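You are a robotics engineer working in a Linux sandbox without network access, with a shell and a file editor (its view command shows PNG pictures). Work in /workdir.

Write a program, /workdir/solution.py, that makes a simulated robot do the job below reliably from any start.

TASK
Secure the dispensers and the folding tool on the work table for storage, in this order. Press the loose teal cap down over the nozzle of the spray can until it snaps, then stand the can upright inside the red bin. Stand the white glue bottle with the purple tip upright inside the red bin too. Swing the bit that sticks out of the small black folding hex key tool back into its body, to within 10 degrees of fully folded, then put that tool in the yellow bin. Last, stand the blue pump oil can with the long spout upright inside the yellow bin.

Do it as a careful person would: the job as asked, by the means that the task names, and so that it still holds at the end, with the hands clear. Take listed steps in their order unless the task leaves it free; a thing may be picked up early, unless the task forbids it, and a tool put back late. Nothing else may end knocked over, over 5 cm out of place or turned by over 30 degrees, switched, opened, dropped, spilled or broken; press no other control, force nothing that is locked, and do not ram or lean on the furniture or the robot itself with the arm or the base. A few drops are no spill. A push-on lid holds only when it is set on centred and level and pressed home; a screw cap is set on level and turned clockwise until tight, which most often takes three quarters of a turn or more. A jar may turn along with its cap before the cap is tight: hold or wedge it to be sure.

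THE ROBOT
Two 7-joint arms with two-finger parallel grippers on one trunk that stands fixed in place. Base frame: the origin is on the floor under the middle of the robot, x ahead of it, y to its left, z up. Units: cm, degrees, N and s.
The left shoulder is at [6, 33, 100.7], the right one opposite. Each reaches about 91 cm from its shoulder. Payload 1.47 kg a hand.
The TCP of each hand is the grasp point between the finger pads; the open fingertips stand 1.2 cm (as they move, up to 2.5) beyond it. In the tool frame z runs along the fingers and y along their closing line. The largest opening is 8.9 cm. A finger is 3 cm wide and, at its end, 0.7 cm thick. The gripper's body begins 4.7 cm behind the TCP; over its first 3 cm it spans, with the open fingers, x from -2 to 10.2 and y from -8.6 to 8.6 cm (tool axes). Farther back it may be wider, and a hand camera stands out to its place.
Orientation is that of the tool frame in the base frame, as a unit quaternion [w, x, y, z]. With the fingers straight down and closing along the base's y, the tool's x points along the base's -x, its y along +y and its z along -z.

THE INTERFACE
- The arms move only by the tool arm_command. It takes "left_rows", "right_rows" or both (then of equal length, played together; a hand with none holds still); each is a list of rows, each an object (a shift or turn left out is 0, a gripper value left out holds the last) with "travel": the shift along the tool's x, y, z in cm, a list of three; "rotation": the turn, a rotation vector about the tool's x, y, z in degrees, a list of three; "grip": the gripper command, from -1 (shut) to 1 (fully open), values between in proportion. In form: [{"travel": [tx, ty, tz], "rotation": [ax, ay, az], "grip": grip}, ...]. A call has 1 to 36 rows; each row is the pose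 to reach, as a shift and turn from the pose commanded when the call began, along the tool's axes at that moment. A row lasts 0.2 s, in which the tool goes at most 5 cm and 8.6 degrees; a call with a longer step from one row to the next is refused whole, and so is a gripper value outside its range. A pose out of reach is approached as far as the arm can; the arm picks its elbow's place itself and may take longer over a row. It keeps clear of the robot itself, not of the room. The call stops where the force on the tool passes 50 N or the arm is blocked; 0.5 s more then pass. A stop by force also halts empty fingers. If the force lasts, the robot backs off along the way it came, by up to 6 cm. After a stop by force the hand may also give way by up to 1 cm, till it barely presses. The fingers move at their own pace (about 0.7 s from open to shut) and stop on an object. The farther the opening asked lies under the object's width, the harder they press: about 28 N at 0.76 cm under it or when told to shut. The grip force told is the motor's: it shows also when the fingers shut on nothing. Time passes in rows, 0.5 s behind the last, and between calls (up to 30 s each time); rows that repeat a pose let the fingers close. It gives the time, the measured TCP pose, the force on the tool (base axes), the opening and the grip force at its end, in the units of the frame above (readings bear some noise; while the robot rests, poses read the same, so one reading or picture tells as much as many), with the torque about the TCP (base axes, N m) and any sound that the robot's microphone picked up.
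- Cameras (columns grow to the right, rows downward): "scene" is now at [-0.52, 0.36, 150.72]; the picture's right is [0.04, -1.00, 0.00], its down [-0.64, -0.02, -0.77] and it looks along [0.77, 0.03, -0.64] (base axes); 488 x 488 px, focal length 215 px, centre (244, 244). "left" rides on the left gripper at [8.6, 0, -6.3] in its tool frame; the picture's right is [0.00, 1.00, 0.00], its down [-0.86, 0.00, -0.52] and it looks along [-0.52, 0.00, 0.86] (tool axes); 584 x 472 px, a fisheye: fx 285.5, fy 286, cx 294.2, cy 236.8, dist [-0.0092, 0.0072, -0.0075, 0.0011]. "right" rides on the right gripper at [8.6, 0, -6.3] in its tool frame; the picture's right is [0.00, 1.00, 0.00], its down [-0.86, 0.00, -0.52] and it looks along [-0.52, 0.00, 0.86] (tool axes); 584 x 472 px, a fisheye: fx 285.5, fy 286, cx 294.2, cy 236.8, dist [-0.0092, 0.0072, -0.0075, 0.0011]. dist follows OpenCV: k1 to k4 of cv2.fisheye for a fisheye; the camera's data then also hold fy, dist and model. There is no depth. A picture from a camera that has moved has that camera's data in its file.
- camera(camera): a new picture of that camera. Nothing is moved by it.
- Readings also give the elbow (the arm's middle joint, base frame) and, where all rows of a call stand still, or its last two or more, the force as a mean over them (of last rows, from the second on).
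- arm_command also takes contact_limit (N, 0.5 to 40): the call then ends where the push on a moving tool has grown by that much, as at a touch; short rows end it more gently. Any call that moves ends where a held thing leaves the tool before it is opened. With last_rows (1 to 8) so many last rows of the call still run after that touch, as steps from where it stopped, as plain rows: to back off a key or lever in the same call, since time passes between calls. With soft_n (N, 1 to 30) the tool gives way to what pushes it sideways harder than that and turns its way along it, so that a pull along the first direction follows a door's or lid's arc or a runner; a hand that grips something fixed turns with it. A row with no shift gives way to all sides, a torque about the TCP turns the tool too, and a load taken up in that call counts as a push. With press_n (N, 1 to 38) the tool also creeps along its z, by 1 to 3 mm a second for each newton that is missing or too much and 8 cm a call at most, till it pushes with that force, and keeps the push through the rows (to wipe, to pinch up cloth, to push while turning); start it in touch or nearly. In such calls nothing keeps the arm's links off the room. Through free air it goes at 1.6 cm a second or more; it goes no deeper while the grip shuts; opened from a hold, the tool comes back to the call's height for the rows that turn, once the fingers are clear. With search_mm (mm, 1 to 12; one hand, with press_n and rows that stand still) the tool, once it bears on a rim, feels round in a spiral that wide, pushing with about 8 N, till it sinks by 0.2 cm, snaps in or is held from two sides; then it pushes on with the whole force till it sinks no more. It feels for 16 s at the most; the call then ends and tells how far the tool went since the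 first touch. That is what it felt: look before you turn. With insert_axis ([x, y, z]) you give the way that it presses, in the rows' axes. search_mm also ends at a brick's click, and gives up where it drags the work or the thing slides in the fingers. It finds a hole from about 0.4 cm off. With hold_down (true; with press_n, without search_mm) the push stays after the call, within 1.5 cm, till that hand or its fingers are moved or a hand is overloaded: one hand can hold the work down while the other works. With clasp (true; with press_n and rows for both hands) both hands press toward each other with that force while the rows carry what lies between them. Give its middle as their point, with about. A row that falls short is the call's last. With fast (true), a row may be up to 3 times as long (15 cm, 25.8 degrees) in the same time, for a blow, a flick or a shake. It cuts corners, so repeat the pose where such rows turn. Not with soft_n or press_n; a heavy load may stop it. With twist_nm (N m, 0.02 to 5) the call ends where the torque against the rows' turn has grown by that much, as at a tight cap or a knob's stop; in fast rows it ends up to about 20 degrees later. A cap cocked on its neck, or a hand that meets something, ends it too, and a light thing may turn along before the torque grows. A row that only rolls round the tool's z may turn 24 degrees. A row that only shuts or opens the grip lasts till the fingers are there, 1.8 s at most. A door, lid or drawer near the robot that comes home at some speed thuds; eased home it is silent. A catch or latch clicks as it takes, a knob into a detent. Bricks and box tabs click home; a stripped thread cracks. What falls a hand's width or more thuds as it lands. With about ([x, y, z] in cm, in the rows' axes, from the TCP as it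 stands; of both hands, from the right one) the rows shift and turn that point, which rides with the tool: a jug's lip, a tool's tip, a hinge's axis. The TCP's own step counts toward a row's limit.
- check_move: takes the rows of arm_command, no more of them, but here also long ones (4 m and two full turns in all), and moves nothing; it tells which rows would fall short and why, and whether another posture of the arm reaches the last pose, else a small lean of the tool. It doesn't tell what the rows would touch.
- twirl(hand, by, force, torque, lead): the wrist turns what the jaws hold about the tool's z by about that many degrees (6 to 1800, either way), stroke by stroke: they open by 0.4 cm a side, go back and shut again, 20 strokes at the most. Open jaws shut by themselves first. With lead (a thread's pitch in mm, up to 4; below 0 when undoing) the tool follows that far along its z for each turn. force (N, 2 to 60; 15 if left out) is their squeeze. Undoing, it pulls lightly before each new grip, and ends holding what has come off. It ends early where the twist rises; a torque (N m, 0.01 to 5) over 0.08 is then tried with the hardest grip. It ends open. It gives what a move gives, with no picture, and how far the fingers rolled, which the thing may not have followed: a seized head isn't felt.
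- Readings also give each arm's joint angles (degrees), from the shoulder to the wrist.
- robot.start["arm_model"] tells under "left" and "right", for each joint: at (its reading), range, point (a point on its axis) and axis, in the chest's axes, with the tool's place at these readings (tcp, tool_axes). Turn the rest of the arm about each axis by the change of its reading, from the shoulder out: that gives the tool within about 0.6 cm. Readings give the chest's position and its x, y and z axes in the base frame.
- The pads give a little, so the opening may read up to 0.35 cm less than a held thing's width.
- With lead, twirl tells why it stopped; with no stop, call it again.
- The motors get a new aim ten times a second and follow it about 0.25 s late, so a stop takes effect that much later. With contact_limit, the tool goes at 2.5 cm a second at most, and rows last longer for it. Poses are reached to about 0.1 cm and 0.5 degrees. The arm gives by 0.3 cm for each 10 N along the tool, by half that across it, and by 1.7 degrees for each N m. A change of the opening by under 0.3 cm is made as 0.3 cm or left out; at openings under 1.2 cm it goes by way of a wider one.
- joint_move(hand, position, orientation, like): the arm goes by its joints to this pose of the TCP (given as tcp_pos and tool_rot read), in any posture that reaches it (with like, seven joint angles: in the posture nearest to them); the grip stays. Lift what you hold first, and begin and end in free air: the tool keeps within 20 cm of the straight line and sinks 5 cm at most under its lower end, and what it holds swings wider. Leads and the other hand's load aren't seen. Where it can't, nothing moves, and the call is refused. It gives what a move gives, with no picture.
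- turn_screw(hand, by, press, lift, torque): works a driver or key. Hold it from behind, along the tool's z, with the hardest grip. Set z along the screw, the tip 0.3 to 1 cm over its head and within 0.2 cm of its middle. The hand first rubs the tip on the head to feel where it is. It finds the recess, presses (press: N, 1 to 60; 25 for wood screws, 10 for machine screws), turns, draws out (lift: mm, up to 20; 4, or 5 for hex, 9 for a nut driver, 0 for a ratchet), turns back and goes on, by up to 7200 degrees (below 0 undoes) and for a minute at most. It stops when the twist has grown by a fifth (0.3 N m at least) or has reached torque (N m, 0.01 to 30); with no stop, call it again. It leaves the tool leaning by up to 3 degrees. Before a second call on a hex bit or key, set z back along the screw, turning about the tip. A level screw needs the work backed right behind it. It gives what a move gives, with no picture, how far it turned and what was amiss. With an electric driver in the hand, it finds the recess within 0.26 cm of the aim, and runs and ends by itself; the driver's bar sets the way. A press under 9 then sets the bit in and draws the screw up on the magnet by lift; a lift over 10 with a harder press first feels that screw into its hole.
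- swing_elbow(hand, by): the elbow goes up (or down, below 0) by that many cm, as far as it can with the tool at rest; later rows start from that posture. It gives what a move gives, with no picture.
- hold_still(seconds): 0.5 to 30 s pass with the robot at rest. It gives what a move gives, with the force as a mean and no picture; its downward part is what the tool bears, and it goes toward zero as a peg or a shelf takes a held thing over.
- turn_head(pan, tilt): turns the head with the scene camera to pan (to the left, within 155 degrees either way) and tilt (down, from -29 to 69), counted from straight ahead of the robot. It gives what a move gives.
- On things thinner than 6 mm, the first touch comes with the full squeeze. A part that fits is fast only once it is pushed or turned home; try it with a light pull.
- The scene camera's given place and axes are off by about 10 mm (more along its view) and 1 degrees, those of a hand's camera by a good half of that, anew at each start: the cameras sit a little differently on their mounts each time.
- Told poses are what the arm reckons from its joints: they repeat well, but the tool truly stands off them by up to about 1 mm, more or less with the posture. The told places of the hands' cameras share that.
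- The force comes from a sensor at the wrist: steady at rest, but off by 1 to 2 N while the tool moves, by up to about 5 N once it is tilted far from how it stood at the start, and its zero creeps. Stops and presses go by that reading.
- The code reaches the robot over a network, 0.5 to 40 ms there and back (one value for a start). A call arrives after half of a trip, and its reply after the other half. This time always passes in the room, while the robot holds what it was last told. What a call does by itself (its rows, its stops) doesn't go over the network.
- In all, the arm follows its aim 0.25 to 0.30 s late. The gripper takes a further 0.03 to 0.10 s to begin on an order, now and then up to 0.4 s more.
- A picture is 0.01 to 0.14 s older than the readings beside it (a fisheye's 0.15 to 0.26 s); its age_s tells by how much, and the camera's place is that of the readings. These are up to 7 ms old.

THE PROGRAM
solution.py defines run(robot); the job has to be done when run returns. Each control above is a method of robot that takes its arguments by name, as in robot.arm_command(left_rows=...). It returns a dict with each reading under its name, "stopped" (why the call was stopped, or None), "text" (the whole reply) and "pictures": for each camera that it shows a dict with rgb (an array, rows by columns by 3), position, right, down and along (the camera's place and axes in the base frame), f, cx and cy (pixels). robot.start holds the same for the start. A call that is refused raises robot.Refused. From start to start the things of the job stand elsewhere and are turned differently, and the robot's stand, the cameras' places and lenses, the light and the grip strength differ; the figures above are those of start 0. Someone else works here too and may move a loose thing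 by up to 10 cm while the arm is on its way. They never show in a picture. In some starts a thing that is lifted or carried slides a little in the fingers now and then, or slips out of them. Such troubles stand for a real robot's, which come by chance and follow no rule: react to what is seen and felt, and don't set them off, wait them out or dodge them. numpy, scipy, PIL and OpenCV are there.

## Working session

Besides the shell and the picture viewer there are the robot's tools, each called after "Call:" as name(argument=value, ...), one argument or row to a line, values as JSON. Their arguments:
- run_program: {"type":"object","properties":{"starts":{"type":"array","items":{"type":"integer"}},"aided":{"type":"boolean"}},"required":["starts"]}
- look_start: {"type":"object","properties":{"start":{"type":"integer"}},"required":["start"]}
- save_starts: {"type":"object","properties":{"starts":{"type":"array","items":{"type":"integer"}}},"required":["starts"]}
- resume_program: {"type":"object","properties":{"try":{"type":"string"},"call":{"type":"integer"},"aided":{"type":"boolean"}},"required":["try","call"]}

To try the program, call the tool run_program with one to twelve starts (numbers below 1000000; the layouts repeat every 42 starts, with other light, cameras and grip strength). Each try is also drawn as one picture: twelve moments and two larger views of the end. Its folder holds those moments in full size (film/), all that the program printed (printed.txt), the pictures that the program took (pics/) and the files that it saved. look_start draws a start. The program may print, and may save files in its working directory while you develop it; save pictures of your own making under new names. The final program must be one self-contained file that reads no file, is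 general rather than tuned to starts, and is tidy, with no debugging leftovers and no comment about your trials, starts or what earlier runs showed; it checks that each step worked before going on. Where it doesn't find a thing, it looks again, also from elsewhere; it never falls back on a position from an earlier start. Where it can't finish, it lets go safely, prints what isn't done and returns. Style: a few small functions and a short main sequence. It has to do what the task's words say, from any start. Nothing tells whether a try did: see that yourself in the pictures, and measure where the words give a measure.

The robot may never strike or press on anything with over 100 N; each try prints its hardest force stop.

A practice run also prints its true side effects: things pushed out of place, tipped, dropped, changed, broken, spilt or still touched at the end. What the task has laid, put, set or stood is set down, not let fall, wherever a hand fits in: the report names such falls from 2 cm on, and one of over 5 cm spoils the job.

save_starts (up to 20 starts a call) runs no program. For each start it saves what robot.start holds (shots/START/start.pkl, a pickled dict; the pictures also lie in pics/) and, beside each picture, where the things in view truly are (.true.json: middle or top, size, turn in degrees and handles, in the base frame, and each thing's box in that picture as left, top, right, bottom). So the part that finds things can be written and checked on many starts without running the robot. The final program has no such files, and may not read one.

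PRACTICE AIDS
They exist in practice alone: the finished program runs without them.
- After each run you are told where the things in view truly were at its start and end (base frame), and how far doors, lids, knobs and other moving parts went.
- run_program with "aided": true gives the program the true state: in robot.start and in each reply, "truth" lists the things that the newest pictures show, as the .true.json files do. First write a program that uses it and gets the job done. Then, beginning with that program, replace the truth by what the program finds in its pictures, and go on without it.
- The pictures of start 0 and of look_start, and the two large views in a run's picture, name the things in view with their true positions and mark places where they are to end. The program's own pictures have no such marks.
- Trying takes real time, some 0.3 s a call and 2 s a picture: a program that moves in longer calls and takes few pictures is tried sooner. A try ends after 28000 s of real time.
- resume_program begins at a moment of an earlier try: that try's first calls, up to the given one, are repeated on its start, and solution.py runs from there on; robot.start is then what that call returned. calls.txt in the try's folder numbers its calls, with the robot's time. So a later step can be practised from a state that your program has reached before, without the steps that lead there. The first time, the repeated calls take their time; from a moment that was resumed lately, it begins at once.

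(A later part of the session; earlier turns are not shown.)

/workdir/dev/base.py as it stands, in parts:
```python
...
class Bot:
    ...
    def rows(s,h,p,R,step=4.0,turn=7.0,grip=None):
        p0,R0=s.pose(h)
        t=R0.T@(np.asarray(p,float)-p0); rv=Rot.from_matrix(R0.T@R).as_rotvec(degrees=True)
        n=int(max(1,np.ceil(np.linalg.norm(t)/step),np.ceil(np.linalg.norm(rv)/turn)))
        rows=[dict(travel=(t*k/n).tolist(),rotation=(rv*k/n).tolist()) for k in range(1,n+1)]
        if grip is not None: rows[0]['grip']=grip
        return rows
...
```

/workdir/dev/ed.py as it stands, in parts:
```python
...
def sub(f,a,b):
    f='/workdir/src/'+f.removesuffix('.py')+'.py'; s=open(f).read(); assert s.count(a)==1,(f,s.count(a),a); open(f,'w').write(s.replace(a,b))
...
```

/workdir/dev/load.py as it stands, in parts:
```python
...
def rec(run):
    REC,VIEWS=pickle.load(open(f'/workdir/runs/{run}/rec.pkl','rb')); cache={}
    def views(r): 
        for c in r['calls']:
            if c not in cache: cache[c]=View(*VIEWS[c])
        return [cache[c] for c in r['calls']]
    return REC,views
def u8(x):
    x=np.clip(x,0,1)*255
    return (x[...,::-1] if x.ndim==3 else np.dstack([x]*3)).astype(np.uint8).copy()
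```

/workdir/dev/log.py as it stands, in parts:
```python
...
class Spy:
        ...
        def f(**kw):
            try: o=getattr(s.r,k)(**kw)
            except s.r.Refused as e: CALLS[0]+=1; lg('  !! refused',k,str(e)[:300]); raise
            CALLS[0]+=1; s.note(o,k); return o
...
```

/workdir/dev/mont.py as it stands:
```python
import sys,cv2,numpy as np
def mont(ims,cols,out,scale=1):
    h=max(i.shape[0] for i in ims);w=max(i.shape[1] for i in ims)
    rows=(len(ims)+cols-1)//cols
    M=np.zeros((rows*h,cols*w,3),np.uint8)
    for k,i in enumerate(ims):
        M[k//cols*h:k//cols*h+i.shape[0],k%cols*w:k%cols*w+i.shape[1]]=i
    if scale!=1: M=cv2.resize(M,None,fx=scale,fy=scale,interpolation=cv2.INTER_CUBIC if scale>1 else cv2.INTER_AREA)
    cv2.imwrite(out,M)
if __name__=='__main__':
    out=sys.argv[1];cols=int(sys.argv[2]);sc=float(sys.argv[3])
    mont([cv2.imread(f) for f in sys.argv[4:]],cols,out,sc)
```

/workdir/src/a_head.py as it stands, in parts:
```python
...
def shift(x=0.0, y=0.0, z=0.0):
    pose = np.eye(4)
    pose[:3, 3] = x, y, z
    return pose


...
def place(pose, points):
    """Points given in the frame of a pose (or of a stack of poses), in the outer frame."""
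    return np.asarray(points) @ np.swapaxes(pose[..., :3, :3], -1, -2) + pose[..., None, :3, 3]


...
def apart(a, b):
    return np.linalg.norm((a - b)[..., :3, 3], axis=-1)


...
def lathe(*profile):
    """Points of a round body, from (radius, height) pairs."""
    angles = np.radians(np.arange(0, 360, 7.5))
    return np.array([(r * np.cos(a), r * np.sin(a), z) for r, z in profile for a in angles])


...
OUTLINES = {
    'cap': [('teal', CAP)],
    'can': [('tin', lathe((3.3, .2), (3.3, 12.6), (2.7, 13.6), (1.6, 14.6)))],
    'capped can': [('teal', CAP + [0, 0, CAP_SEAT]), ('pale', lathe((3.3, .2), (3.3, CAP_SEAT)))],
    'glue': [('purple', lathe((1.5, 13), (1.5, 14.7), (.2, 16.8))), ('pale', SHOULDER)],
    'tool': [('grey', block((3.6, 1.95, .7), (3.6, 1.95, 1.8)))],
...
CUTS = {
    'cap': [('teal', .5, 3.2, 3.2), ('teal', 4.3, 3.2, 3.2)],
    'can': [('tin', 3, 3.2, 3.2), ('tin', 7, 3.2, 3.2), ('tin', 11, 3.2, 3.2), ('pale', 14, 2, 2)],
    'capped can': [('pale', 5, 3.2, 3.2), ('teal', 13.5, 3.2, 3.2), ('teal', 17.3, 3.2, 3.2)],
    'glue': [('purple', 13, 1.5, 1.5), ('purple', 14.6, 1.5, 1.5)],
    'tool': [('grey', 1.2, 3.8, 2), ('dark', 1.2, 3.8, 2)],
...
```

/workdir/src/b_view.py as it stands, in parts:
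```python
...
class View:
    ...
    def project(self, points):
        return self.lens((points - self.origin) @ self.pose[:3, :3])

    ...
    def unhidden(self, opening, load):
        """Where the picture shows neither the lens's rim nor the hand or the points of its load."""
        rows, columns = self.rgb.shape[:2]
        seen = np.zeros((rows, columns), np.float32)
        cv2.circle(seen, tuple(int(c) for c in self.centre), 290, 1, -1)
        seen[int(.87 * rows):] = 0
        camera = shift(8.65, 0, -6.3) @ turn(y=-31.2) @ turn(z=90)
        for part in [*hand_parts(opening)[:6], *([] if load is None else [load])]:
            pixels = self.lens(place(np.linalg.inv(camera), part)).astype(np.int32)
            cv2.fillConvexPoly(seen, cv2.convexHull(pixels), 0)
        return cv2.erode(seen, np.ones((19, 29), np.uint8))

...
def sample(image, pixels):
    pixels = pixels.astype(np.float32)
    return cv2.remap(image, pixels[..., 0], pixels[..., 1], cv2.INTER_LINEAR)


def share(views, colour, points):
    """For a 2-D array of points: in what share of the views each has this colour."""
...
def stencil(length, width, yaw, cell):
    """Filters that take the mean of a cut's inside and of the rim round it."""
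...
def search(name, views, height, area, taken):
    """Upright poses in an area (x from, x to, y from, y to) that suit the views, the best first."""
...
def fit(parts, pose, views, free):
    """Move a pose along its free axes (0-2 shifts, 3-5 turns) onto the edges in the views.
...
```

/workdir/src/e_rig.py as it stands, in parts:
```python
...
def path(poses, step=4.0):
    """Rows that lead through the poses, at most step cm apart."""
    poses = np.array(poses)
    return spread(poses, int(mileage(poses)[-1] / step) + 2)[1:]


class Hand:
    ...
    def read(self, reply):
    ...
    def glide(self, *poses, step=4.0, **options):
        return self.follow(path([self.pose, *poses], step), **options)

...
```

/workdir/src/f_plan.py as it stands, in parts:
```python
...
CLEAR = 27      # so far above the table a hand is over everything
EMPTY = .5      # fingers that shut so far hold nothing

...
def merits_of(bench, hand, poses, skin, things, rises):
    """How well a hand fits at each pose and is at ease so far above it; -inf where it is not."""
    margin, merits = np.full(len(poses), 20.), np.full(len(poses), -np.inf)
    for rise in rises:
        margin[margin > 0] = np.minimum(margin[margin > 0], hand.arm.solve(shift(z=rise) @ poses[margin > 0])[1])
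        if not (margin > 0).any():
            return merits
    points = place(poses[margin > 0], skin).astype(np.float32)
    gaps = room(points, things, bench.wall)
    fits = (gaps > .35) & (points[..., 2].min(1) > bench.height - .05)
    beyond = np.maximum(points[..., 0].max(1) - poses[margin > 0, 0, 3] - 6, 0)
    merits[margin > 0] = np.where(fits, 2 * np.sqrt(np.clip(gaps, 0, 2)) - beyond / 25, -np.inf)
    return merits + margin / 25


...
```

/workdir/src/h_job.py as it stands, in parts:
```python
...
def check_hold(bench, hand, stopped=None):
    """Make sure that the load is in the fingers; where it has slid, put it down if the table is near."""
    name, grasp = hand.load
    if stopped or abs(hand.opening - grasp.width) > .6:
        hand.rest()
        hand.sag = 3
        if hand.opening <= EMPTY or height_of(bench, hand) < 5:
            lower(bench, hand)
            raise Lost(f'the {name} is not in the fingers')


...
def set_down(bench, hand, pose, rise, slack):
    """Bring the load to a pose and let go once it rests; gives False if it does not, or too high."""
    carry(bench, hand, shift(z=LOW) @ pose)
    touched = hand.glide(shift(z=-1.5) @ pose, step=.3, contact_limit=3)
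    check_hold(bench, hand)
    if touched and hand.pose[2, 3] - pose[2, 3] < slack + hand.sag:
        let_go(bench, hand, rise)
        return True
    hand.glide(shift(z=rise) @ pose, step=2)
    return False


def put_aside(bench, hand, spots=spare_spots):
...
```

```bash
cd /workdir; grep -n -E "\.seen|masks|sample\(" src/*.py | cut -c1-170; cat dev/t_reg.py dev/t_regsum.py
```

```text
src/b_view.py:6:    """A picture of a hand's fisheye camera, with its colour masks."""
src/b_view.py:17:        self.seen = self.unhidden(opening, load)
src/b_view.py:18:        self.masks = self.colours()
src/b_view.py:58:        warm = hue[(hue > 7) & (hue < 27) & (saturation > .33) & (self.seen > 0)]
src/b_view.py:60:        masks = {name: (hue > low) & (hue <= high) & (saturation > least) & (value > .06)
src/b_view.py:62:        level, depth = (np.median(x[masks['wood']]) if masks['wood'].any() else .5 for x in (value, saturation))
src/b_view.py:64:                               for x in (masks['yellow'], saturation, value))
src/b_view.py:66:        masks['grey'] = (saturation < .33) | (value < .3 * level) | tinted
src/b_view.py:67:        masks['dark'] = (saturation < .42) & (value < .7 * level) | tinted & (value < light)
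src/b_view.py:68:        masks['pale'] = (saturation < .72 * depth) & (value > .6 * level)
src/b_view.py:69:        masks['tin'] = masks['pale'] | masks['teal']
src/b_view.py:70:        return {name: mask * self.seen for name, mask in masks.items()}
src/b_view.py:73:def sample(image, pixels):
src/b_view.py:83:        hits = hits + sample(view.masks[colour], pixels)
src/b_view.py:84:        seen = seen + sample(view.seen, pixels)
src/b_view.py:94:        keys, marks = sift.detectAndCompute(grey, view.seen.astype(np.uint8))
src/b_view.py:239:    covered = np.zeros(view.seen.shape, np.uint8)
src/b_view.py:242:    outer = sample(covered, pixels + 2.5 * normals) == 0
src/b_view.py:251:    rgb, mask = sample(view.rgb, lines), sample(view.masks[colour], lines)
src/b_view.py:256:    seen = sample(view.seen, lines).min(1) > .5
src/b_view.py:289:        light = np.log(sample(view.rgb, pixels) + .06)
src/b_view.py:292:        if sample(view.seen, pixels[:, 7:-7]).min() > .5:
src/b_view.py:300:    tops = [sample(view.rgb, view.project(place(pose, np.dstack([x, y, 0 * x + 1.7])))) for view in views]
src/b_view.py:308:    middle, rim = np.mean([sample(view.rgb, view.project(rings)) @ [-1, 1, 0] for view in views], (0, 2))
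src/b_view.py:316:    foot, label, notch, top = sample(view.masks[colour], pixels)
src/b_view.py:319:    return (signs * sample(view.seen, pixels).min(0)).mean() * min(abs(ahead) / 15, 1)
# regression of all recorded recognitions: t_reg.py tag runs...
exec(open('/workdir/dev/load.py').read())
res={}
for run in sys.argv[2:]:
    REC,views=rec(run)
    for k,r in enumerate(REC):
        if r.get('fallen') or r['true'] is None or r['name']=='tool on edge': continue
        t=r['truth'].get('can' if r['name']=='capped can' else r['name'])
        if t['tilt']>8 or (k>=7 and k%2): continue
        p,q=recognise(r['name'],views(r),r['height'],r['area'],r['taken'],r['expected'])
        res[run,k]=(r['name'],len(r['calls']),float(np.linalg.norm((p-r['true'])[:2,3])),0 if r['name'] in ROUND else float(abs((yaw_of(p)-yaw_of(r['true'])+180)%360-180)),q,float(np.linalg.norm((r['pose']-r['true'])[:2,3])),0 if r['name'] in ROUND else float(abs((yaw_of(r['pose'])-yaw_of(r['true'])+180)%360-180)),r['q'])
    pickle.dump(res,open(f'/tmp/reg_{sys.argv[1]}.pkl','wb'))
import pickle,sys,numpy as np
R={}
for t in sys.argv[1:]: R.update(pickle.load(open(f'/tmp/reg_{t}.pkl','rb')))
for key in sorted({v[:2] for v in R.values()}):
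    a=np.array([v[2:] for v in R.values() if v[:2]==key])
    print(key,len(a),'new err %.2f/%.2f q %.2f/%.2f flips %d'%(np.median(a[:,0]),a[:,0].max(),a[:,2].mean(),a[:,2].min(),(a[:,1]>20).sum()),'| old err %.2f/%.2f q %.2f/%.2f flips %d'%(np.median(a[:,3]),a[:,3].max(),a[:,5].mean(),a[:,5].min(),(a[:,4]>20).sum()))
for k,v in R.items():
    if v[2]>.9 and v[2]>v[5]+.3 or v[4]<v[7]-.1: print(k,v[:2],np.round(v[2:],2))
```

```bash
cd /workdir; python - <<'E'
exec(open('dev/ed.py').read())
sub('b_view.py','''        seen = np.zeros((rows, columns), np.float32)
        cv2.circle(seen, tuple(int(c) for c in self.centre), 290, 1, -1)''','''        seen = np.zeros((rows, columns), np.uint8)
        cv2.circle(seen, tuple(int(c) for c in self.centre), 290, 255, -1)''')
sub('b_view.py','''    pixels = pixels.astype(np.float32)
    return cv2.remap(image, pixels[..., 0], pixels[..., 1], cv2.INTER_LINEAR)
''','''    """The values, from 0 to 1, of a picture or a mask at a 2-D array of pixels."""
    pixels = pixels.astype(np.float32)
    values = cv2.remap(image, pixels[..., 0], pixels[..., 1], cv2.INTER_LINEAR)
    return values / np.float32(255 if image.dtype == np.uint8 else 1)
''')
sub('b_view.py','view.seen.astype(np.uint8))','view.seen)')
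sub('f_plan.py','''    margin, merits = np.full(len(poses), 20.), np.full(len(poses), -np.inf)
''','''    if len(poses) > 300:
        return np.concatenate([merits_of(bench, hand, half, skin, things, rises) for half in np.array_split(poses, 2)])
    margin, merits = np.full(len(poses), 20.), np.full(len(poses), -np.inf)
''')
sub('h_job.py','''    hand.glide(shift(z=rise) @ pose, step=2)
    return False
''','''    hand.glide(shift(z=rise) @ pose, step=2)
    hand.sag = SLID
    return False
''')
sub('h_job.py','hand.sag = 3','hand.sag = SLID')
sub('f_plan.py','''EMPTY = .5 ''','''SLID = 3        # a load that has slid in the fingers may hang so much lower
EMPTY = .5 ''')
E
python /tmp/mem.py; python dev/t_reg.py a 041_start62 041_start70 040_start53; python dev/t_regsum.py a
```

```text
base 96
cap 5 MB 0.9 s rss 105
glue 10 MB 1.8 s rss 111
tool 37 MB 6.5 s rss 146
fold 22 MB 6.2 s rss 146
oil 1 MB 2.2 s rss 146
oil2 5 MB 2.0 s rss 146
sky 18 MB 0.0 s rss 146
right 58 MB 7.8 s rss 177
drag 3 MB 5.9 s rss 177
views 131 MB 0.3 s rss 242
calib 123 MB 1.1 s rss 298
rec 121 MB 2.2 s rss 298
rec 130 MB 1.0 s rss 298
fallen 146 MB 15.7 s rss 298
clutter 127 MB 0.2 s rss 298
('can', 1) 3 new err 0.20/0.57 q 0.26/0.00 flips 0 | old err 0.20/0.57 q 0.26/0.00 flips 0
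('can', 2) 2 new err 22.19/44.30 q 0.51/0.34 flips 0 | old err 22.19/44.30 q 0.51/0.34 flips 0
('can', 4) 1 new err 44.82/44.82 q 0.59/0.59 flips 0 | old err 44.81/44.81 q 0.60/0.60 flips 0
('can', 10) 4 new err 0.16/42.30 q 0.59/0.38 flips 0 | old err 0.16/42.30 q 0.59/0.38 flips 0
('cap', 1) 1 new err 0.14/0.14 q 0.37/0.37 flips 0 | old err 0.14/0.14 q 0.36/0.36 flips 0
('cap', 2) 4 new err 0.04/0.07 q 0.89/0.89 flips 0 | old err 0.04/0.07 q 0.89/0.89 flips 0
('cap', 10) 3 new err 0.08/0.13 q 0.72/0.51 flips 0 | old err 0.08/0.13 q 0.72/0.51 flips 0
('capped can', 1) 4 new err 0.16/0.37 q 0.66/0.52 flips 0 | old err 0.16/0.37 q 0.66/0.52 flips 0
('capped can', 2) 6 new err 0.09/0.34 q 0.68/0.64 flips 0 | old err 0.09/0.34 q 0.68/0.64 flips 0
('glue', 1) 3 new err 0.18/0.29 q 0.77/0.74 flips 2 | old err 0.18/0.29 q 0.77/0.74 flips 2
('glue', 2) 1 new err 0.13/0.13 q 0.66/0.66 flips 1 | old err 0.13/0.13 q 0.66/0.66 flips 1
('glue', 10) 3 new err 0.08/0.29 q 0.73/0.63 flips 3 | old err 0.08/0.29 q 0.72/0.62 flips 2
('oil can', 2) 1 new err 1.04/1.04 q 0.54/0.54 flips 0 | old err 1.02/1.02 q 0.53/0.53 flips 0
('oil can', 10) 3 new err 0.19/0.71 q 0.77/0.73 flips 0 | old err 0.19/0.69 q 0.77/0.73 flips 0
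('red bin', 1) 2 new err 0.06/0.07 q 0.76/0.72 flips 0 | old err 0.06/0.07 q 0.76/0.72 flips 0
('red bin', 2) 6 new err 0.27/0.41 q 0.75/0.56 flips 0 | old err 0.26/0.41 q 0.76/0.61 flips 0
('red bin', 10) 3 new err 0.15/0.21 q 0.91/0.90 flips 0 | old err 0.16/0.21 q 0.91/0.90 flips 0
('tool', 1) 3 new err 0.19/0.34 q 0.62/0.59 flips 0 | old err 0.19/0.34 q 0.63/0.61 flips 0
('tool', 2) 4 new err 0.20/0.25 q 0.87/0.85 flips 1 | old err 0.20/0.25 q 0.86/0.84 flips 1
('tool', 10) 3 new err 0.20/0.27 q 0.76/0.67 flips 0 | old err 0.20/0.27 q 0.76/0.67 flips 0
('yellow bin', 1) 6 new err 0.18/0.25 q 0.34/0.00 flips 0 | old err 0.18/0.25 q 0.34/0.00 flips 0
('yellow bin', 2) 13 new err 0.13/0.27 q 0.87/0.81 flips 0 | old err 0.13/0.27 q 0.87/0.81 flips 0
('yellow bin', 10) 3 new err 0.09/0.18 q 0.86/0.83 flips 0 | old err 0.10/0.18 q 0.86/0.83 flips 0
```

```bash
cd /workdir; grep -n -E "see (can|cap)" runs/041_start70/log.txt runs/040_start53/log.txt | head -40 | cut -c1-170; sed -n 1,45p runs/041_start70/log.txt | cut -c1-170
```

```text
runs/041_start70/log.txt:5:[43 45s]   see cap n10 q 0.51 [51.9  27.91 71.51]   err [-0.1  -0.09] ttilt 0
runs/041_start70/log.txt:6:[43 45s]   see can n10 q 0.38 [81.67 -8.87 71.51]   err [ 31.37 -28.37] ttilt 0
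runs/041_start70/log.txt:9:[49 57s]   see can n2 q 0.29 [80.63 -8.78 71.51]  moved 1.0 err [ 30.33 -28.28] ttilt 0
runs/041_start70/log.txt:10:[55 63s]   see can n4 q 0.60 [ 63.2  -23.41  71.51]  moved 23.5 err [ 12.9  -42.91] ttilt 0
runs/041_start70/log.txt:11:[62 72s]   see cap n2 q 0.90 [51.97 27.97 71.51]  moved 0.1 err [-0.03 -0.03] ttilt 0
runs/041_start70/log.txt:14:[67 79s]   see cap n1 q 0.36 [52.07 27.88 71.51]  moved 0.1 err [ 0.07 -0.12] ttilt 0
runs/041_start70/log.txt:26:[81 104s]   see can n2 q 0.36 [ 62.27 -22.91  71.51]  moved 1.1 err [ 11.97 -42.41] ttilt 0
runs/041_start70/log.txt:27:[88 111s]   see cap n2 q 0.89 [70.02 18.07 71.51]  moved 0.1 err [ 0.02 -0.03] ttilt 0
runs/041_start70/log.txt:30:[93 119s]   see cap n1 q 0.56 [70.06 17.98 71.51]  moved 0.1 err [ 0.06 -0.12] ttilt 0
runs/041_start70/log.txt:42:[107 142s]   see can n2 q 0.34 [ 62.44 -23.1   71.51]  moved 0.3 err [ 12.14 -42.6 ] ttilt 0
runs/041_start70/log.txt:43:[113 148s]   see can n4 q 0.33 [ 62.58 -23.28  71.51]  moved 0.5 err [ 12.28 -42.78] ttilt 0
runs/041_start70/log.txt:44:[145 183s]   see can n10 q 0.64 [50.29 19.47 71.51]  moved 44.0 err [-0.01 -0.03] ttilt 0
runs/041_start70/log.txt:45:[152 190s]   see can n2 q 0.67 [50.29 19.41 71.51]  moved 0.1 err [-0.01 -0.09] ttilt 0
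runs/041_start70/log.txt:46:[158 195s]   see cap n2 q 0.89 [70.06 14.99 71.51]  moved 0.0 err [-0.04 -0.01] ttilt 0
runs/041_start70/log.txt:48:[163 202s]   see cap n1 q 0.43 [70.06 14.92 71.51]  moved 0.1 err [-0.04 -0.08] ttilt 0
runs/041_start70/log.txt:55:[168 208s]   see can n1 q 0.42 [49.79 19.75 71.51]  moved 0.6 err [-0.51  0.25] ttilt 0
runs/041_start70/log.txt:63:[178 223s]   see can n2 q 0.60 [50.28 19.43 71.51]  moved 0.0 err [-0.02 -0.07] ttilt 0
runs/041_start70/log.txt:64:[183 229s]   see capped can n1 q 0.78 [50.29 19.38 71.51]  moved 0.0 err [-0.01 -0.12] ttilt 0
runs/041_start70/log.txt:68:[198 248s]   see capped can n2 q 0.73 [50.27 19.45 71.51]  moved 0.0 err [-0.03 -0.05] ttilt 0
runs/041_start70/log.txt:71:[203 259s]   see capped can n1 q 0.60 [50.34 19.48 71.51]  moved 0.1 err [ 0.04 -0.02] ttilt 0
runs/041_start70/log.txt:86:[218 282s]   see capped can n2 q 0.66 [60.98  3.46 71.91]  moved 0.2 err [-0.02 -0.04] ttilt 0
runs/041_start70/log.txt:112:[261 343s]   see capped can n2 q 0.68 [60.97  3.45 71.91]  moved 0.0 err [-0.03 -0.05] ttilt 0
runs/040_start53/log.txt:5:[43 50s]   see cap n10 q 0.79 [56.92 17.98 71.6 ]   err [-0.08 -0.02] ttilt 0
runs/040_start53/log.txt:6:[43 50s]   see can n10 q 0.63 [52.98  5.68 71.6 ]   err [-0.22 -0.12] ttilt 0
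runs/040_start53/log.txt:9:[50 63s]   see can n2 q 0.47 [53.05  5.72 71.6 ]  moved 0.1 err [-0.15 -0.08] ttilt 0
runs/040_start53/log.txt:10:[56 70s]   see cap n2 q 0.90 [56.96 18.   71.6 ]  moved 0.0 err [-0.04 -0.  ] ttilt 0
runs/040_start53/log.txt:12:[61 78s]   see cap n1 q 0.35 [57.33 18.07 71.6 ]  moved 0.4 err [0.33 0.07] ttilt 0
runs/040_start53/log.txt:19:[66 85s]   see can n1 q 0.38 [53.27  5.61 71.6 ]  moved 0.2 err [ 0.07 -0.19] ttilt 0
runs/040_start53/log.txt:27:[76 101s]   see can n2 q 0.49 [52.98  5.77 71.6 ]  moved 0.1 err [-0.12 -0.03] ttilt 0
runs/040_start53/log.txt:28:[81 107s]   see capped can n1 q 0.75 [53.    5.63 71.6 ]  moved 0.1 err [-0.1  -0.17] ttilt 0
runs/040_start53/log.txt:32:[98 131s]   see capped can n2 q 0.65 [53.03  5.79 71.6 ]  moved 0.1 err [-0.07 -0.01] ttilt 0
runs/040_start53/log.txt:35:[104 144s]   see capped can n1 q 0.52 [53.    5.45 71.6 ]  moved 0.3 err [-0.1  -0.35] ttilt 0
runs/040_start53/log.txt:50:[119 166s]   see capped can n2 q 0.64 [ 68.23 -10.03  72.  ]  moved 0.2 err [-0.17 -0.23] ttilt 0
runs/040_start53/log.txt:90:[183 252s]   see capped can n2 q 0.66 [ 68.18 -10.06  72.  ]  moved 0.0 err [-0.22 -0.26] ttilt 0
[43 45s]   see red bin n10 q 0.90 [55.9   0.34 71.51] face 0.32/0.00 yaw 34 tilt 0  err [0.1  0.04] -0.2 ttilt 0
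[43 45s]   see yellow bin n10 q 0.89 [54.03 49.17 71.51] face 0.13/0.00 yaw -87 tilt 0  err [-0.07  0.07] -0.1 ttilt 0
[43 45s]   see oil can n10 q 0.75 [ 58.64 -36.39  71.51] face 0.90/0.05 yaw -13 tilt 1  err [-0.18  0.06] -0.5 ttilt 0
[43 45s]   see glue n10 q 0.79 [ 63.37 -23.57  71.51] face 0.76/0.76 yaw -90 tilt 0  err [0.07 0.03] -0.9 ttilt 0
[43 45s]   see cap n10 q 0.51 [51.9  27.91 71.51]   err [-0.1  -0.09] ttilt 0
[43 45s]   see can n10 q 0.38 [81.67 -8.87 71.51]   err [ 31.37 -28.37] ttilt 0
[43 45s]   see tool n10 q 0.75 [62.03 22.45 71.51] face 0.56/0.13 yaw 103 tilt 0 bit 0.38 keys 0.06 tbit 178.0  err [0.13 0.15] -0.1 ttilt 1
[43 45s] height 71.51 area [ 45. 100. -66.  70.] free 336 [array([-0.45, -0.1 ,  1.55, -0.26, -0.21,  0.31]), array([-0.12,  0.45,  0.44,  0.29,  0.56,  0.09])]
[49 57s]   see can n2 q 0.29 [80.63 -8.78 71.51]  moved 1.0 err [ 30.33 -28.28] ttilt 0
[55 63s]   see can n4 q 0.60 [ 63.2  -23.41  71.51]  moved 23.5 err [ 12.9  -42.91] ttilt 0
[62 72s]   see cap n2 q 0.90 [51.97 27.97 71.51]  moved 0.1 err [-0.03 -0.03] ttilt 0
[62 72s] plan cap homes NONE (0s)
[62 72s] plan cap spare_spots left grasp [0] gap 2.3 (1s)
[67 79s]   see cap n1 q 0.36 [52.07 27.88 71.51]  moved 0.1 err [ 0.07 -0.12] ttilt 0
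[69 84s] grab l [51.96 27.95 74.34] w 5.93 F [ 0.5 -0.1  2.5] q [  7  22  -1 130   1  27 -55] (0s)
[69 84s]   hold cap l w 5.93 F [ 0.5 -0.1  2.5] z 0.08
[70 85s]   hold cap l w 5.89 F [ 0.  -0.1 -0.2] z 2.76
[70 85s] pick l [51.89 27.99 77.02] w 5.89 F [ 0.  -0.1 -0.2] q [  7  18  -1 130   1  32 -55] (0s)
[70 85s]   way cap rows 12 high 8 top 12 x 7/25/25 m 27
[71 88s]   hold cap l w 5.89 F [ 0.  -0.5  1. ] z 2.71
[71 88s] carry l [70.17 17.92 76.97] w 5.89 F [ 0.  -0.5  1. ] q [ 12  51   1  75  -1  55 -46] (0s)
[72 91s]   hold cap l w 5.89 F [-0.2  0.1  0.8] z 0.09
[72 91s]   let_go cap w 5.89 z 0.07 at [69.98 18.04]
[74 94s] set_down True l [69.96 18.06 98.61] w 7.22 F [-0.3 -0.3  0.1] q [ 12  41   2  55  -2  84 -46] (0s)
[74 94s] put_aside  (0s)
[81 104s]   see can n2 q 0.36 [ 62.27 -22.91  71.51]  moved 1.1 err [ 11.97 -42.41] ttilt 0
[88 111s]   see cap n2 q 0.89 [70.02 18.07 71.51]  moved 0.1 err [ 0.02 -0.03] ttilt 0
[88 111s] plan cap homes NONE (0s)
[88 111s] plan cap spare_spots left grasp [0] gap 3.0 (1s)
[93 119s]   see cap n1 q 0.56 [70.06 17.98 71.51]  moved 0.1 err [ 0.06 -0.12] ttilt 0
[95 124s] grab l [70.05 18.07 74.33] w 5.97 F [-0.5  0.2  2.8] q [13 53  0 75  0 52 13] (0s)
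[95 124s]   hold cap l w 5.97 F [-0.5  0.2  2.8] z 0.07
[96 125s]   hold cap l w 5.93 F [-0.4  0.5 -0.5] z 2.73
[96 125s] pick l [69.99 18.07 76.99] w 5.93 F [-0.4  0.5 -0.5] q [13 50  0 76  0 54 13] (0s)
[96 125s]   way cap rows 3 high 0 top 3 x 25/25/25 m 43
[97 126s]   hold cap l w 5.93 F [ 0.1 -0.1  0.1] z 2.85
[97 126s] carry l [69.99 15.01 77.11] w 5.93 F [ 0.1 -0.1  0.1] q [15 52  0 73  0 55 16] (0s)
[98 129s]   hold cap l w 5.93 F [-0.3  0.1  0.4] z 0.1
[98 129s]   let_go cap w 5.93 z 0.09 at [70.1  14.98]
[100 132s] set_down True l [70.01 14.94 98.45] w 7.25 F [-0.7  0.2  0.9] q [15 44  0 51  0 85 16] (0s)
[100 132s] put_aside  (0s)
[107 142s]   see can n2 q 0.34 [ 62.44 -23.1   71.51]  moved 0.3 err [ 12.14 -42.6 ] ttilt 0
[113 148s]   see can n4 q 0.33 [ 62.58 -23.28  71.51]  moved 0.5 err [ 12.28 -42.78] ttilt 0
[145 183s]   see can n10 q 0.64 [50.29 19.47 71.51]  moved 44.0 err [-0.01 -0.03] ttilt 0
[152 190s]   see can n2 q 0.67 [50.29 19.41 71.51]  moved 0.1 err [-0.01 -0.09] ttilt 0
```

```bash
cd /workdir; cat > /tmp/t70.py <<'E'
exec(open('/workdir/dev/load.py').read())
REC,views=rec('041_start70'); r=REC[5]; V=views(r); print(r['name'],r['true'][:3,3])
for g in search('can',V,r['height'],r['area'],r['taken']): 
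    p,q=fit(OUTLINES['can'],g,V,(0,1)); print(g[:2,3],p[:2,3],round(q,2))
print('true',fit(OUTLINES['can'],r['true'],V,(0,1))[1])
cell=.4; area=r['area']; x,y=np.meshgrid(np.arange(*area[:2],cell),np.arange(*area[2:],cell),indexing='ij')
tot=0; ims=[]
for colour,z,*size in CUTS['can']:
    own=share(V,colour,np.dstack([x,y,0*x+r['height']+z])); inside,rim=stencil(*size,0,cell); s=cv2.filter2D(own,-1,inside-rim); tot=tot+s; ims.append(u8(own[::-1,::-1]))
    i,j=int((r['true'][0,3]-area[0])/cell),int((r['true'][1,3]-area[2])/cell); print(colour,z,s[i,j].round(2),s.max().round(2))
print(tot[i,j],tot.max())
ims.append(u8(tot[::-1,::-1]/2))
A=cv2.resize(np.vstack(ims),None,fx=1.4,fy=1.4)
B=np.vstack([np.hstack([cv2.resize(u8(V[k].rgb),None,fx=.68,fy=.68),cv2.resize(u8(V[k].masks['tin']/255),None,fx=.68,fy=.68)]) for k in (0,2,4)])
h=max(len(A),len(B)); cv2.imwrite('/tmp/m.png',np.hstack([np.pad(A,((0,h-len(A)),(0,0),(0,0))),np.pad(B,((0,h-len(B)),(0,0),(0,0)))]))
E
python /tmp/t70.py
```

```text
can [50.3 19.5 71.5]
[45.  35.6] [44.66 34.59] 0.21
[80.6 -8. ] [81.67 -8.87] 0.38
[ 45.  -48.8] [ 42.17 -50.72] 0.23
[ 45.  -30.8] [ 44.55 -31.03] 0.17
true 0.5329768270944741
tin 3 0.29 0.54
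tin 7 0.07 0.59
tin 11 0.13 0.48
pale 14 0.19 0.5
0.67749655 1.7137631
```

View /tmp/m.png

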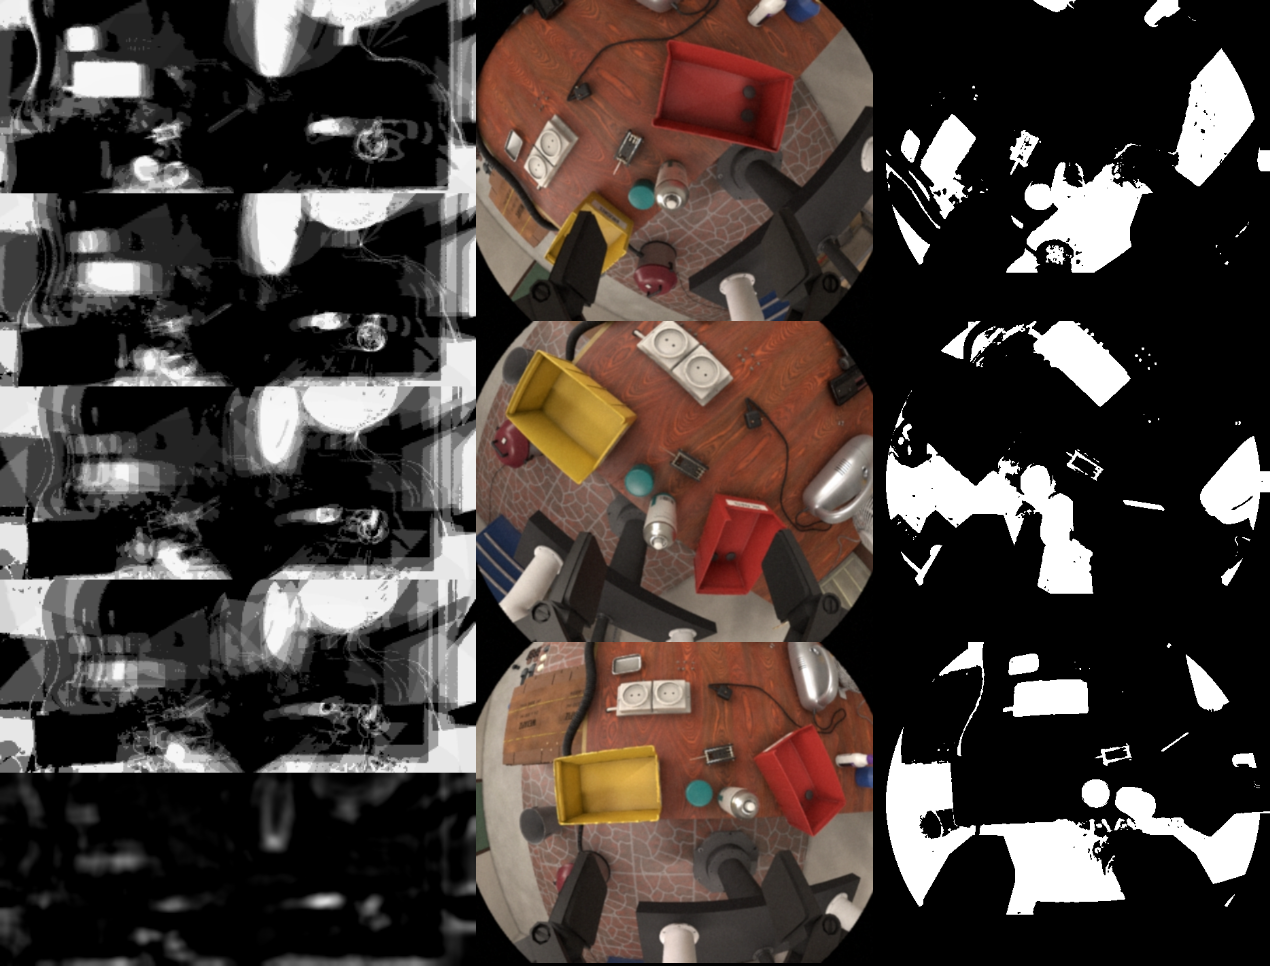

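```bash
cd /workdir; ls -d runs/0[34]*/rec.pkl | wc -l; du -sh runs; cat > dev/t_can.py <<'E'
exec(open('/workdir/dev/load.py').read())
import os
def cands(name,views,height,area,taken,n=12):
    cell=.4
    x,y=np.meshgrid(np.arange(*area[:2],cell),np.arange(*area[2:],cell),indexing='ij')
    S=0;W=0
    for colour,z,*size in CUTS[name]:
        own,wood=(share(views,t,np.dstack([x,y,0*x+height+z])) for t in (colour,'wood')); inside,rim=stencil(*size,0,cell)
        S=S+cv2.filter2D(own,-1,inside-rim); W=W+cv2.filter2D(wood,-1,inside)
    for pose in taken: S[np.hypot(x-pose[0,3],y-pose[1,3])<4.5]=-np.inf
    for _ in range(n):
        i,j=np.unravel_index(np.argmax(S),S.shape); yield shift(x[i,j],y[i,j],height),S[i,j],W[i,j]
        S[np.hypot(x-x[i,j],y-y[i,j])<5]=-np.inf
out={}
for run in sys.argv[2:]:
    run=run.split('/')[-1]
    if not os.path.exists(f'/workdir/runs/{run}/rec.pkl'): continue
    REC,views=rec(run)
    rs=[r for r in REC[:12] if r['name']=='can' and len(r['calls'])==10 and r['true'] is not None]
    if not rs: continue
    r=rs[0]; V=views(r); rows=[]
    for g,s,w in cands('can',V,r['height'],r['area'],r['taken']):
        p,q=fit(OUTLINES['can'],g,V,(0,1))
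        band=share(V,'teal',place(p,[lathe((3.0,.8),(3.0,1.7))])).mean()
        dome=share(V,'pale',place(p,[lathe((.5,14),(1.5,13.5),(2.5,12))])).mean()
        rows.append((apart(p,r['true']),s,w,q,band,dome,g[0,3]-r['area'][0],min(apart(p,t) for t in r['taken']),*p[:2,3]))
    out[run]=np.array(rows); pickle.dump(out,open(f'/tmp/can_{sys.argv[1]}.pkl','wb'))
E
(python dev/t_can.py a runs/041_* runs/036_* & python dev/t_can.py b runs/040_* runs/032_* ; wait); python - <<'E'
import pickle,numpy as np
np.set_printoptions(precision=2,suppress=True,linewidth=150)
R={**pickle.load(open('/tmp/can_a.pkl','rb')),**pickle.load(open('/tmp/can_b.pkl','rb'))}
for k,a in R.items():
    t=np.flatnonzero(a[:,0]<1.5); f=a[a[:,0]>3]; f=f[np.argmax(f[:,3])]
    print(k,'rank',t[:1],a[t[0],1:7] if len(t) else None,'| false',f[1:],'maxband',a[a[:,0]>3,4].max().round(2))
E
```

```text
67
11G	runs
041_start43 rank [0] [1.27 0.69 0.7  0.07 0.94 2.  ] | false [  1.09   0.15   0.49   0.     0.91   4.4   20.7   54.89 -72.77] maxband 0.0
041_start62 rank [0] [ 1.78  0.08  0.7   0.12  0.96 22.4 ] | false [ 0.9   0.41  0.31  0.    0.97 35.2  38.69 82.05 -8.62] maxband 0.0
041_start63 rank [0] [ 1.67  0.06  0.7   0.14  0.96 18.  ] | false [  0.97   0.54   0.37   0.     0.95  35.2   27.61  92.42 -13.09] maxband 0.0
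041_start66 rank [0] [1.48 0.61 0.67 0.05 0.95 4.8 ] | false [  0.87   0.5    0.37   0.     0.91  21.6   37.93  72.29 -73.25] maxband 0.0
041_start67 rank [0] [1.63 0.42 0.75 0.06 0.95 5.6 ] | false [  0.91   0.17   0.37   0.     0.91   9.6   24.59  59.06 -72.89] maxband 0.0
041_start68 rank [0] [1.42 0.31 0.6  0.1  0.96 4.  ] | false [ 0.66  0.39  0.32  0.    0.94 34.8  35.06 92.16 -8.54] maxband 0.0
041_start69 rank [0] [1.2  0.99 0.61 0.02 0.91 6.4 ] | false [  0.84   0.61   0.38   0.     0.93  22.    18.06  48.98 -69.04] maxband 0.0
041_start70 rank [] None | false [ 1.13  0.7   0.38  0.    0.97 35.6  23.47 81.67 -8.87] maxband 0.0
041_start71 rank [0] [1.37 0.49 0.68 0.1  0.94 6.8 ] | false [  0.93   0.19   0.32   0.     0.91  10.8   32.91  54.97 -68.02] maxband 0.0
041_start72 rank [0] [ 1.87  0.21  0.77  0.05  0.92 17.2 ] | false [  0.75   0.68   0.33   0.     0.89  10.4   26.14  35.87 -62.82] maxband 0.0
041_start73 rank [0] [ 1.72  0.1   0.76  0.05  0.95 20.8 ] | false [  0.79   0.29   0.45   0.     0.91  22.    21.14  73.48 -72.37] maxband 0.0
036_start44 rank [0] [1.44 0.74 0.6  0.02 0.93 6.  ] | false [  0.81   0.52   0.42   0.     0.91  21.6   25.94  73.38 -71.88] maxband 0.0
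036_start45 rank [3] [0.99 1.09 0.58 0.02 0.95 7.2 ] | false [  0.8    0.69   0.42   0.     0.91  24.8   26.8   73.32 -72.27] maxband 0.0
036_start46 rank [0] [ 1.75  0.58  0.66  0.06  0.94 20.4 ] | false [ 1.38  1.6   0.37  0.    0.59  0.   23.95 47.42 49.92] maxband 0.0
036_start47 rank [0] [ 1.5   0.52  0.67  0.07  0.93 21.6 ] | false [  0.86   0.21   0.4    0.     0.91   9.6   16.01  58.8  -67.85] maxband 0.0
036_start49 rank [0] [1.62 0.62 0.74 0.04 0.96 4.8 ] | false [  0.81   0.47   0.44   0.     0.91  21.6   25.06  78.6  -71.81] maxband 0.0
036_start50 rank [0] [1.67 0.55 0.69 0.04 0.96 5.2 ] | false [  0.77   0.34   0.4    0.     0.91  21.6   15.95  76.85 -68.5 ] maxband 0.0
036_start51 rank [0] [1.44 0.71 0.69 0.05 0.96 6.8 ] | false [  1.07   0.98   0.39   0.     0.55  15.6    2.55  60.25 -47.81] maxband 0.0
036_start52 rank [0] [1.87 0.46 0.68 0.04 0.95 5.2 ] | false [  0.86   0.22   0.41   0.     0.91   9.2   36.39  63.   -72.76] maxband 0.0
036_start53 rank [0] [1.42 0.84 0.62 0.02 0.95 3.6 ] | false [  0.87   0.49   0.4    0.     0.91  21.6   17.37  71.96 -73.49] maxband 0.0
036_start56 rank [0] [ 1.82  0.06  0.85  0.12  0.94 16.8 ] | false [  0.93   0.29   0.32   0.     0.91   9.2   24.63  58.92 -68.05] maxband 0.0
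036_start57 rank [0] [ 1.7   0.17  0.67  0.04  0.95 12.8 ] | false [  0.91   0.15   0.36   0.     0.91   9.6   10.44  59.07 -68.01] maxband 0.0
036_start58 rank [0] [ 2.2   0.85  0.79  0.04  0.94 15.2 ] | false [  1.01   0.49   0.46   0.     0.    54.8   53.75 100.73 -75.86] maxband 0.0
040_start42 rank [0] [2.09 0.51 0.81 0.03 0.95 5.6 ] | false [  0.86   0.25   0.41   0.     0.91   8.8   24.87  63.02 -72.89] maxband 0.0
040_start43 rank [0] [1.37 0.63 0.73 0.07 0.94 2.8 ] | false [  1.04   0.17   0.5    0.     0.91   5.6   20.72  54.9  -72.77] maxband 0.0
040_start48 rank [0] [ 2.    0.08  0.77  0.14  0.95 20.8 ] | false [ 0.76  0.69  0.32  0.    0.96 34.   30.58 66.92 -3.34] maxband 0.0
040_start53 rank [0] [1.42 0.86 0.63 0.02 0.95 3.6 ] | false [  0.89   0.29   0.45   0.     0.91  22.    21.58  73.53 -78.4 ] maxband 0.0
040_start54 rank [0] [1.28 0.44 0.57 0.04 0.95 4.8 ] | false [  0.97   0.35   0.36   0.     0.96  35.6   35.79  87.   -13.13] maxband 0.0
040_start55 rank [0] [ 1.78  0.72  0.81  0.03  0.93 10.4 ] | false [  0.87   0.22   0.42   0.     0.91  10.4   24.3   39.71 -67.85] maxband 0.0
040_start59 rank [0] [ 1.75  0.74  0.73  0.02  0.93 16.4 ] | false [  0.7    0.68   0.37   0.     0.86  37.6   40.47  68.41 -70.69] maxband 0.0
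040_start60 rank [0] [ 1.91  0.14  0.74  0.05  0.95 17.6 ] | false [  0.91   0.48   0.33   0.     0.84  38.    27.63  77.96 -70.6 ] maxband 0.0
040_start61 rank [0] [1.68 0.22 0.76 0.04 0.95 7.6 ] | false [ 0.88  0.68  0.32  0.    0.96 35.2  29.14 76.98 -3.07] maxband 0.0
040_start62 rank [0] [ 1.78  0.07  0.71  0.13  0.96 22.4 ] | false [ 0.9   0.39  0.31  0.    0.97 35.2  38.54 81.98 -8.89] maxband 0.0
040_start63 rank [0] [ 1.65  0.06  0.71  0.13  0.95 18.  ] | false [  0.97   0.54   0.36   0.     0.95  35.2   27.5   92.29 -13.04] maxband 0.0
040_start64 rank [0] [ 2.02  0.19  0.66  0.01  0.94 10.  ] | false [  0.93   0.4    0.36   0.     0.96  35.2   23.3   86.93 -14.08] maxband 0.0
032_start0 rank [0] [1.77 0.25 0.79 0.05 0.96 5.6 ] | false [  0.78   0.42   0.49   0.     0.84  20.8   23.12  78.35 -76.88] maxband 0.0
032_start1 rank [0] [1.55 0.64 0.74 0.06 0.93 6.4 ] | false [  1.07   0.16   0.39   0.     0.91   9.6   20.7   55.05 -73.03] maxband 0.0
032_start12 rank [0] [1.31 0.56 0.61 0.03 0.96 4.8 ] | false [  0.78   0.39   0.44   0.     0.91  22.    18.46  73.58 -72.2 ] maxband 0.0
032_start13 rank [0] [ 1.7   0.75  0.76  0.04  0.92 10.4 ] | false [  0.85   0.24   0.4    0.     0.91  10.4   24.38  39.54 -67.86] maxband 0.0
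032_start14 rank [0] [ 1.93  0.47  0.82  0.07  0.93 16.8 ] | false [  1.12   0.59   0.37   0.     0.96  35.2   29.33  86.65 -14.14] maxband 0.0
032_start17 rank [0] [ 2.04  0.23  0.86  0.02  0.93 16.8 ] | false [ 1.06  0.36  0.35  0.    0.96 34.   31.68 61.48 -9.11] maxband 0.0
032_start18 rank [0] [ 1.9   0.38  0.76  0.03  0.94 17.6 ] | false [  0.84   0.12   0.35   0.     0.91  10.    23.24  44.06 -62.82] maxband 0.0
032_start19 rank [0] [1.91 0.09 0.84 0.05 0.95 7.6 ] | false [ 1.    0.52  0.33  0.    0.47 28.8  24.63 71.07 37.71] maxband 0.0
032_start26 rank [0] [1.46 0.37 0.56 0.1  0.96 4.  ] | false [  0.65   0.68   0.44   0.     0.91  20.8   24.59  78.46 -66.81] maxband 0.0
032_start30 rank [0] [ 1.94  0.06  0.83  0.04  0.94 17.6 ] | false [ 0.91  0.39  0.33  0.    0.78 28.8  24.38 55.89 33.  ] maxband 0.0
032_start5 rank [0] [ 1.35  0.04  0.58  0.09  0.93 21.6 ] | false [  0.97   0.27   0.36   0.     0.97  35.2   29.84  86.91 -14.29] maxband 0.0
032_start6 rank [0] [ 1.92  0.08  0.72  0.12  0.94 21.6 ] | false [ 1.13  1.07  0.36  0.    0.61  0.   11.85 27.66 40.32] maxband 0.0
```

```bash
cd /workdir; rm -rf runs/00[1-8]_* runs/01*/pics runs/02*/pics; cat > dev/t_can2.py <<'E'
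exec(open('/workdir/dev/load.py').read())
import os
out={}
for run in sys.argv[2:]:
    run=run.split('/')[-1]
    if not os.path.exists(f'/workdir/runs/{run}/rec.pkl'): continue
    REC,views=rec(run)
    rs=[r for r in REC[:12] if r['name']=='can' and len(r['calls'])==10 and r['true'] is not None]
    if not rs: continue
    r=rs[0]; V=views(r); area=r['area']; H=r['height']; cell=.4
    x,y=np.meshgrid(np.arange(*area[:2],cell),np.arange(*area[2:],cell),indexing='ij'); M={}
    for colour,z,*size in CUTS['can']:
        P=np.dstack([x,y,0*x+H+z]); hits=0; seen=.2
        for v in V:
            px=v.project(P); hit=v.origin+(P-v.origin)*((H-v.origin[2])/(H+z-v.origin[2])); w=(hit[...,0]>area[0])&(hit[...,1]>area[2])
            hits=hits+w*sample(v.masks[colour],px); seen=seen+w*sample(v.seen,px)
        M[z]=[np.float16(a) for a in (share(V,colour,P),share(V,'wood',P),hits/seen)]
    out[run]=(M,area,r['true'][:2,3],[t[:2,3] for t in r['taken']])
pickle.dump(out,open(f'/tmp/can2_{sys.argv[1]}.pkl','wb'))
E
(python dev/t_can2.py a runs/041_* runs/036_* runs/031_* & python dev/t_can2.py b runs/040_* runs/032_* runs/030_*; wait); cat > /tmp/e.py <<'E'
exec(open('/workdir/dev/load.py').read())
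R={**pickle.load(open('/tmp/can2_a.pkl','rb')),**pickle.load(open('/tmp/can2_b.pkl','rb'))}; print(len(R))
def ev(tag,f,border=0):
    ranks=[];marg=[];errs=[]
    for k,(M,area,t,taken) in R.items():
        x,y=np.meshgrid(np.arange(*area[:2],.4),np.arange(*area[2:],.4),indexing='ij'); S=0
        for c,z,*size in CUTS['can']:
            inside,rim=stencil(*size,0,.4); F=lambda a,k:cv2.filter2D(np.float32(a),-1,k)
            S=S+f(lambda i:F(M[z][i],inside),lambda i:F(M[z][i],rim),z)
        for p in taken: S[np.hypot(x-p[0],y-p[1])<4.5]=-9
        S[(x<area[0]+border)|(y<area[2]+border)]=-9
        d=np.hypot(x-t[0],y-t[1]); marg.append(S[d<2].max()-S[d>6].max())
        for n in range(30):
            i,j=np.unravel_index(np.argmax(S),S.shape)
            if d[i,j]<3: break
            S[np.hypot(x-x[i,j],y-y[i,j])<5]=-9
        ranks.append(n)
    print(tag,'worst ranks',sorted(ranks)[-6:],'margins',np.sort(marg)[:6].round(2),np.median(marg).round(2))
ev('now',lambda I,O,z:I(0)-O(0)); ev('border',lambda I,O,z:I(0)-O(0),2)
for a in (.3,.6,1): ev(f'solid {a}',lambda I,O,z:(1+a)*I(0)-O(0),2)
ev('table',lambda I,O,z:I(2)-O(2)); ev('table b',lambda I,O,z:I(2)-O(2),2); ev('table rim',lambda I,O,z:I(0)-O(2),2); ev('table .3',lambda I,O,z:1.3*I(2)-O(2),2)
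ev('wood',lambda I,O,z:O(1)-I(1),2); ev('both',lambda I,O,z:O(1)-I(1)+I(0)-O(0),2); ev('I0+O1',lambda I,O,z:I(0)+O(1),2)
E
python /tmp/e.py
```

```text
60
now worst ranks [0, 0, 0, 2, 3, 13] margins [-0.35 -0.31 -0.25  0.02  0.05  0.13] 0.61
border worst ranks [0, 0, 0, 0, 1, 5] margins [-0.33 -0.01  0.02  0.07  0.17  0.21] 0.68
solid 0.3 worst ranks [0, 0, 0, 1, 1, 3] margins [-0.49 -0.12 -0.1   0.01  0.1   0.21] 0.75
solid 0.6 worst ranks [0, 0, 1, 1, 2, 4] margins [-0.65 -0.29 -0.21 -0.06  0.    0.08] 0.74
solid 1 worst ranks [1, 1, 2, 3, 3, 25] margins [-0.9  -0.52 -0.38 -0.16 -0.14 -0.1 ] 0.72
table worst ranks [0, 0, 0, 0, 0, 0] margins [-0.03  0.22  0.3   0.35  0.38  0.44] 0.81
table b worst ranks [0, 0, 0, 0, 0, 0] margins [-0.03  0.22  0.3   0.35  0.38  0.44] 0.81
table rim worst ranks [16, 18, 20, 22, 25, 29] margins [-2.19 -1.68 -1.57 -1.57 -1.56 -1.48] -1.19
table .3 worst ranks [0, 0, 0, 0, 0, 0] margins [0.05 0.09 0.1  0.16 0.4  0.44] 0.87
wood worst ranks [4, 5, 5, 5, 19, 29] margins [-0.68 -0.62 -0.36 -0.26 -0.22 -0.22] 0.49
both worst ranks [0, 0, 0, 1, 6, 8] margins [-0.77 -0.41 -0.25  0.05  0.08  0.11] 1.32
I0+O1 worst ranks [0, 0, 1, 1, 1, 2] margins [-0.47 -0.4  -0.15 -0.02  0.01  0.03] 0.6
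```

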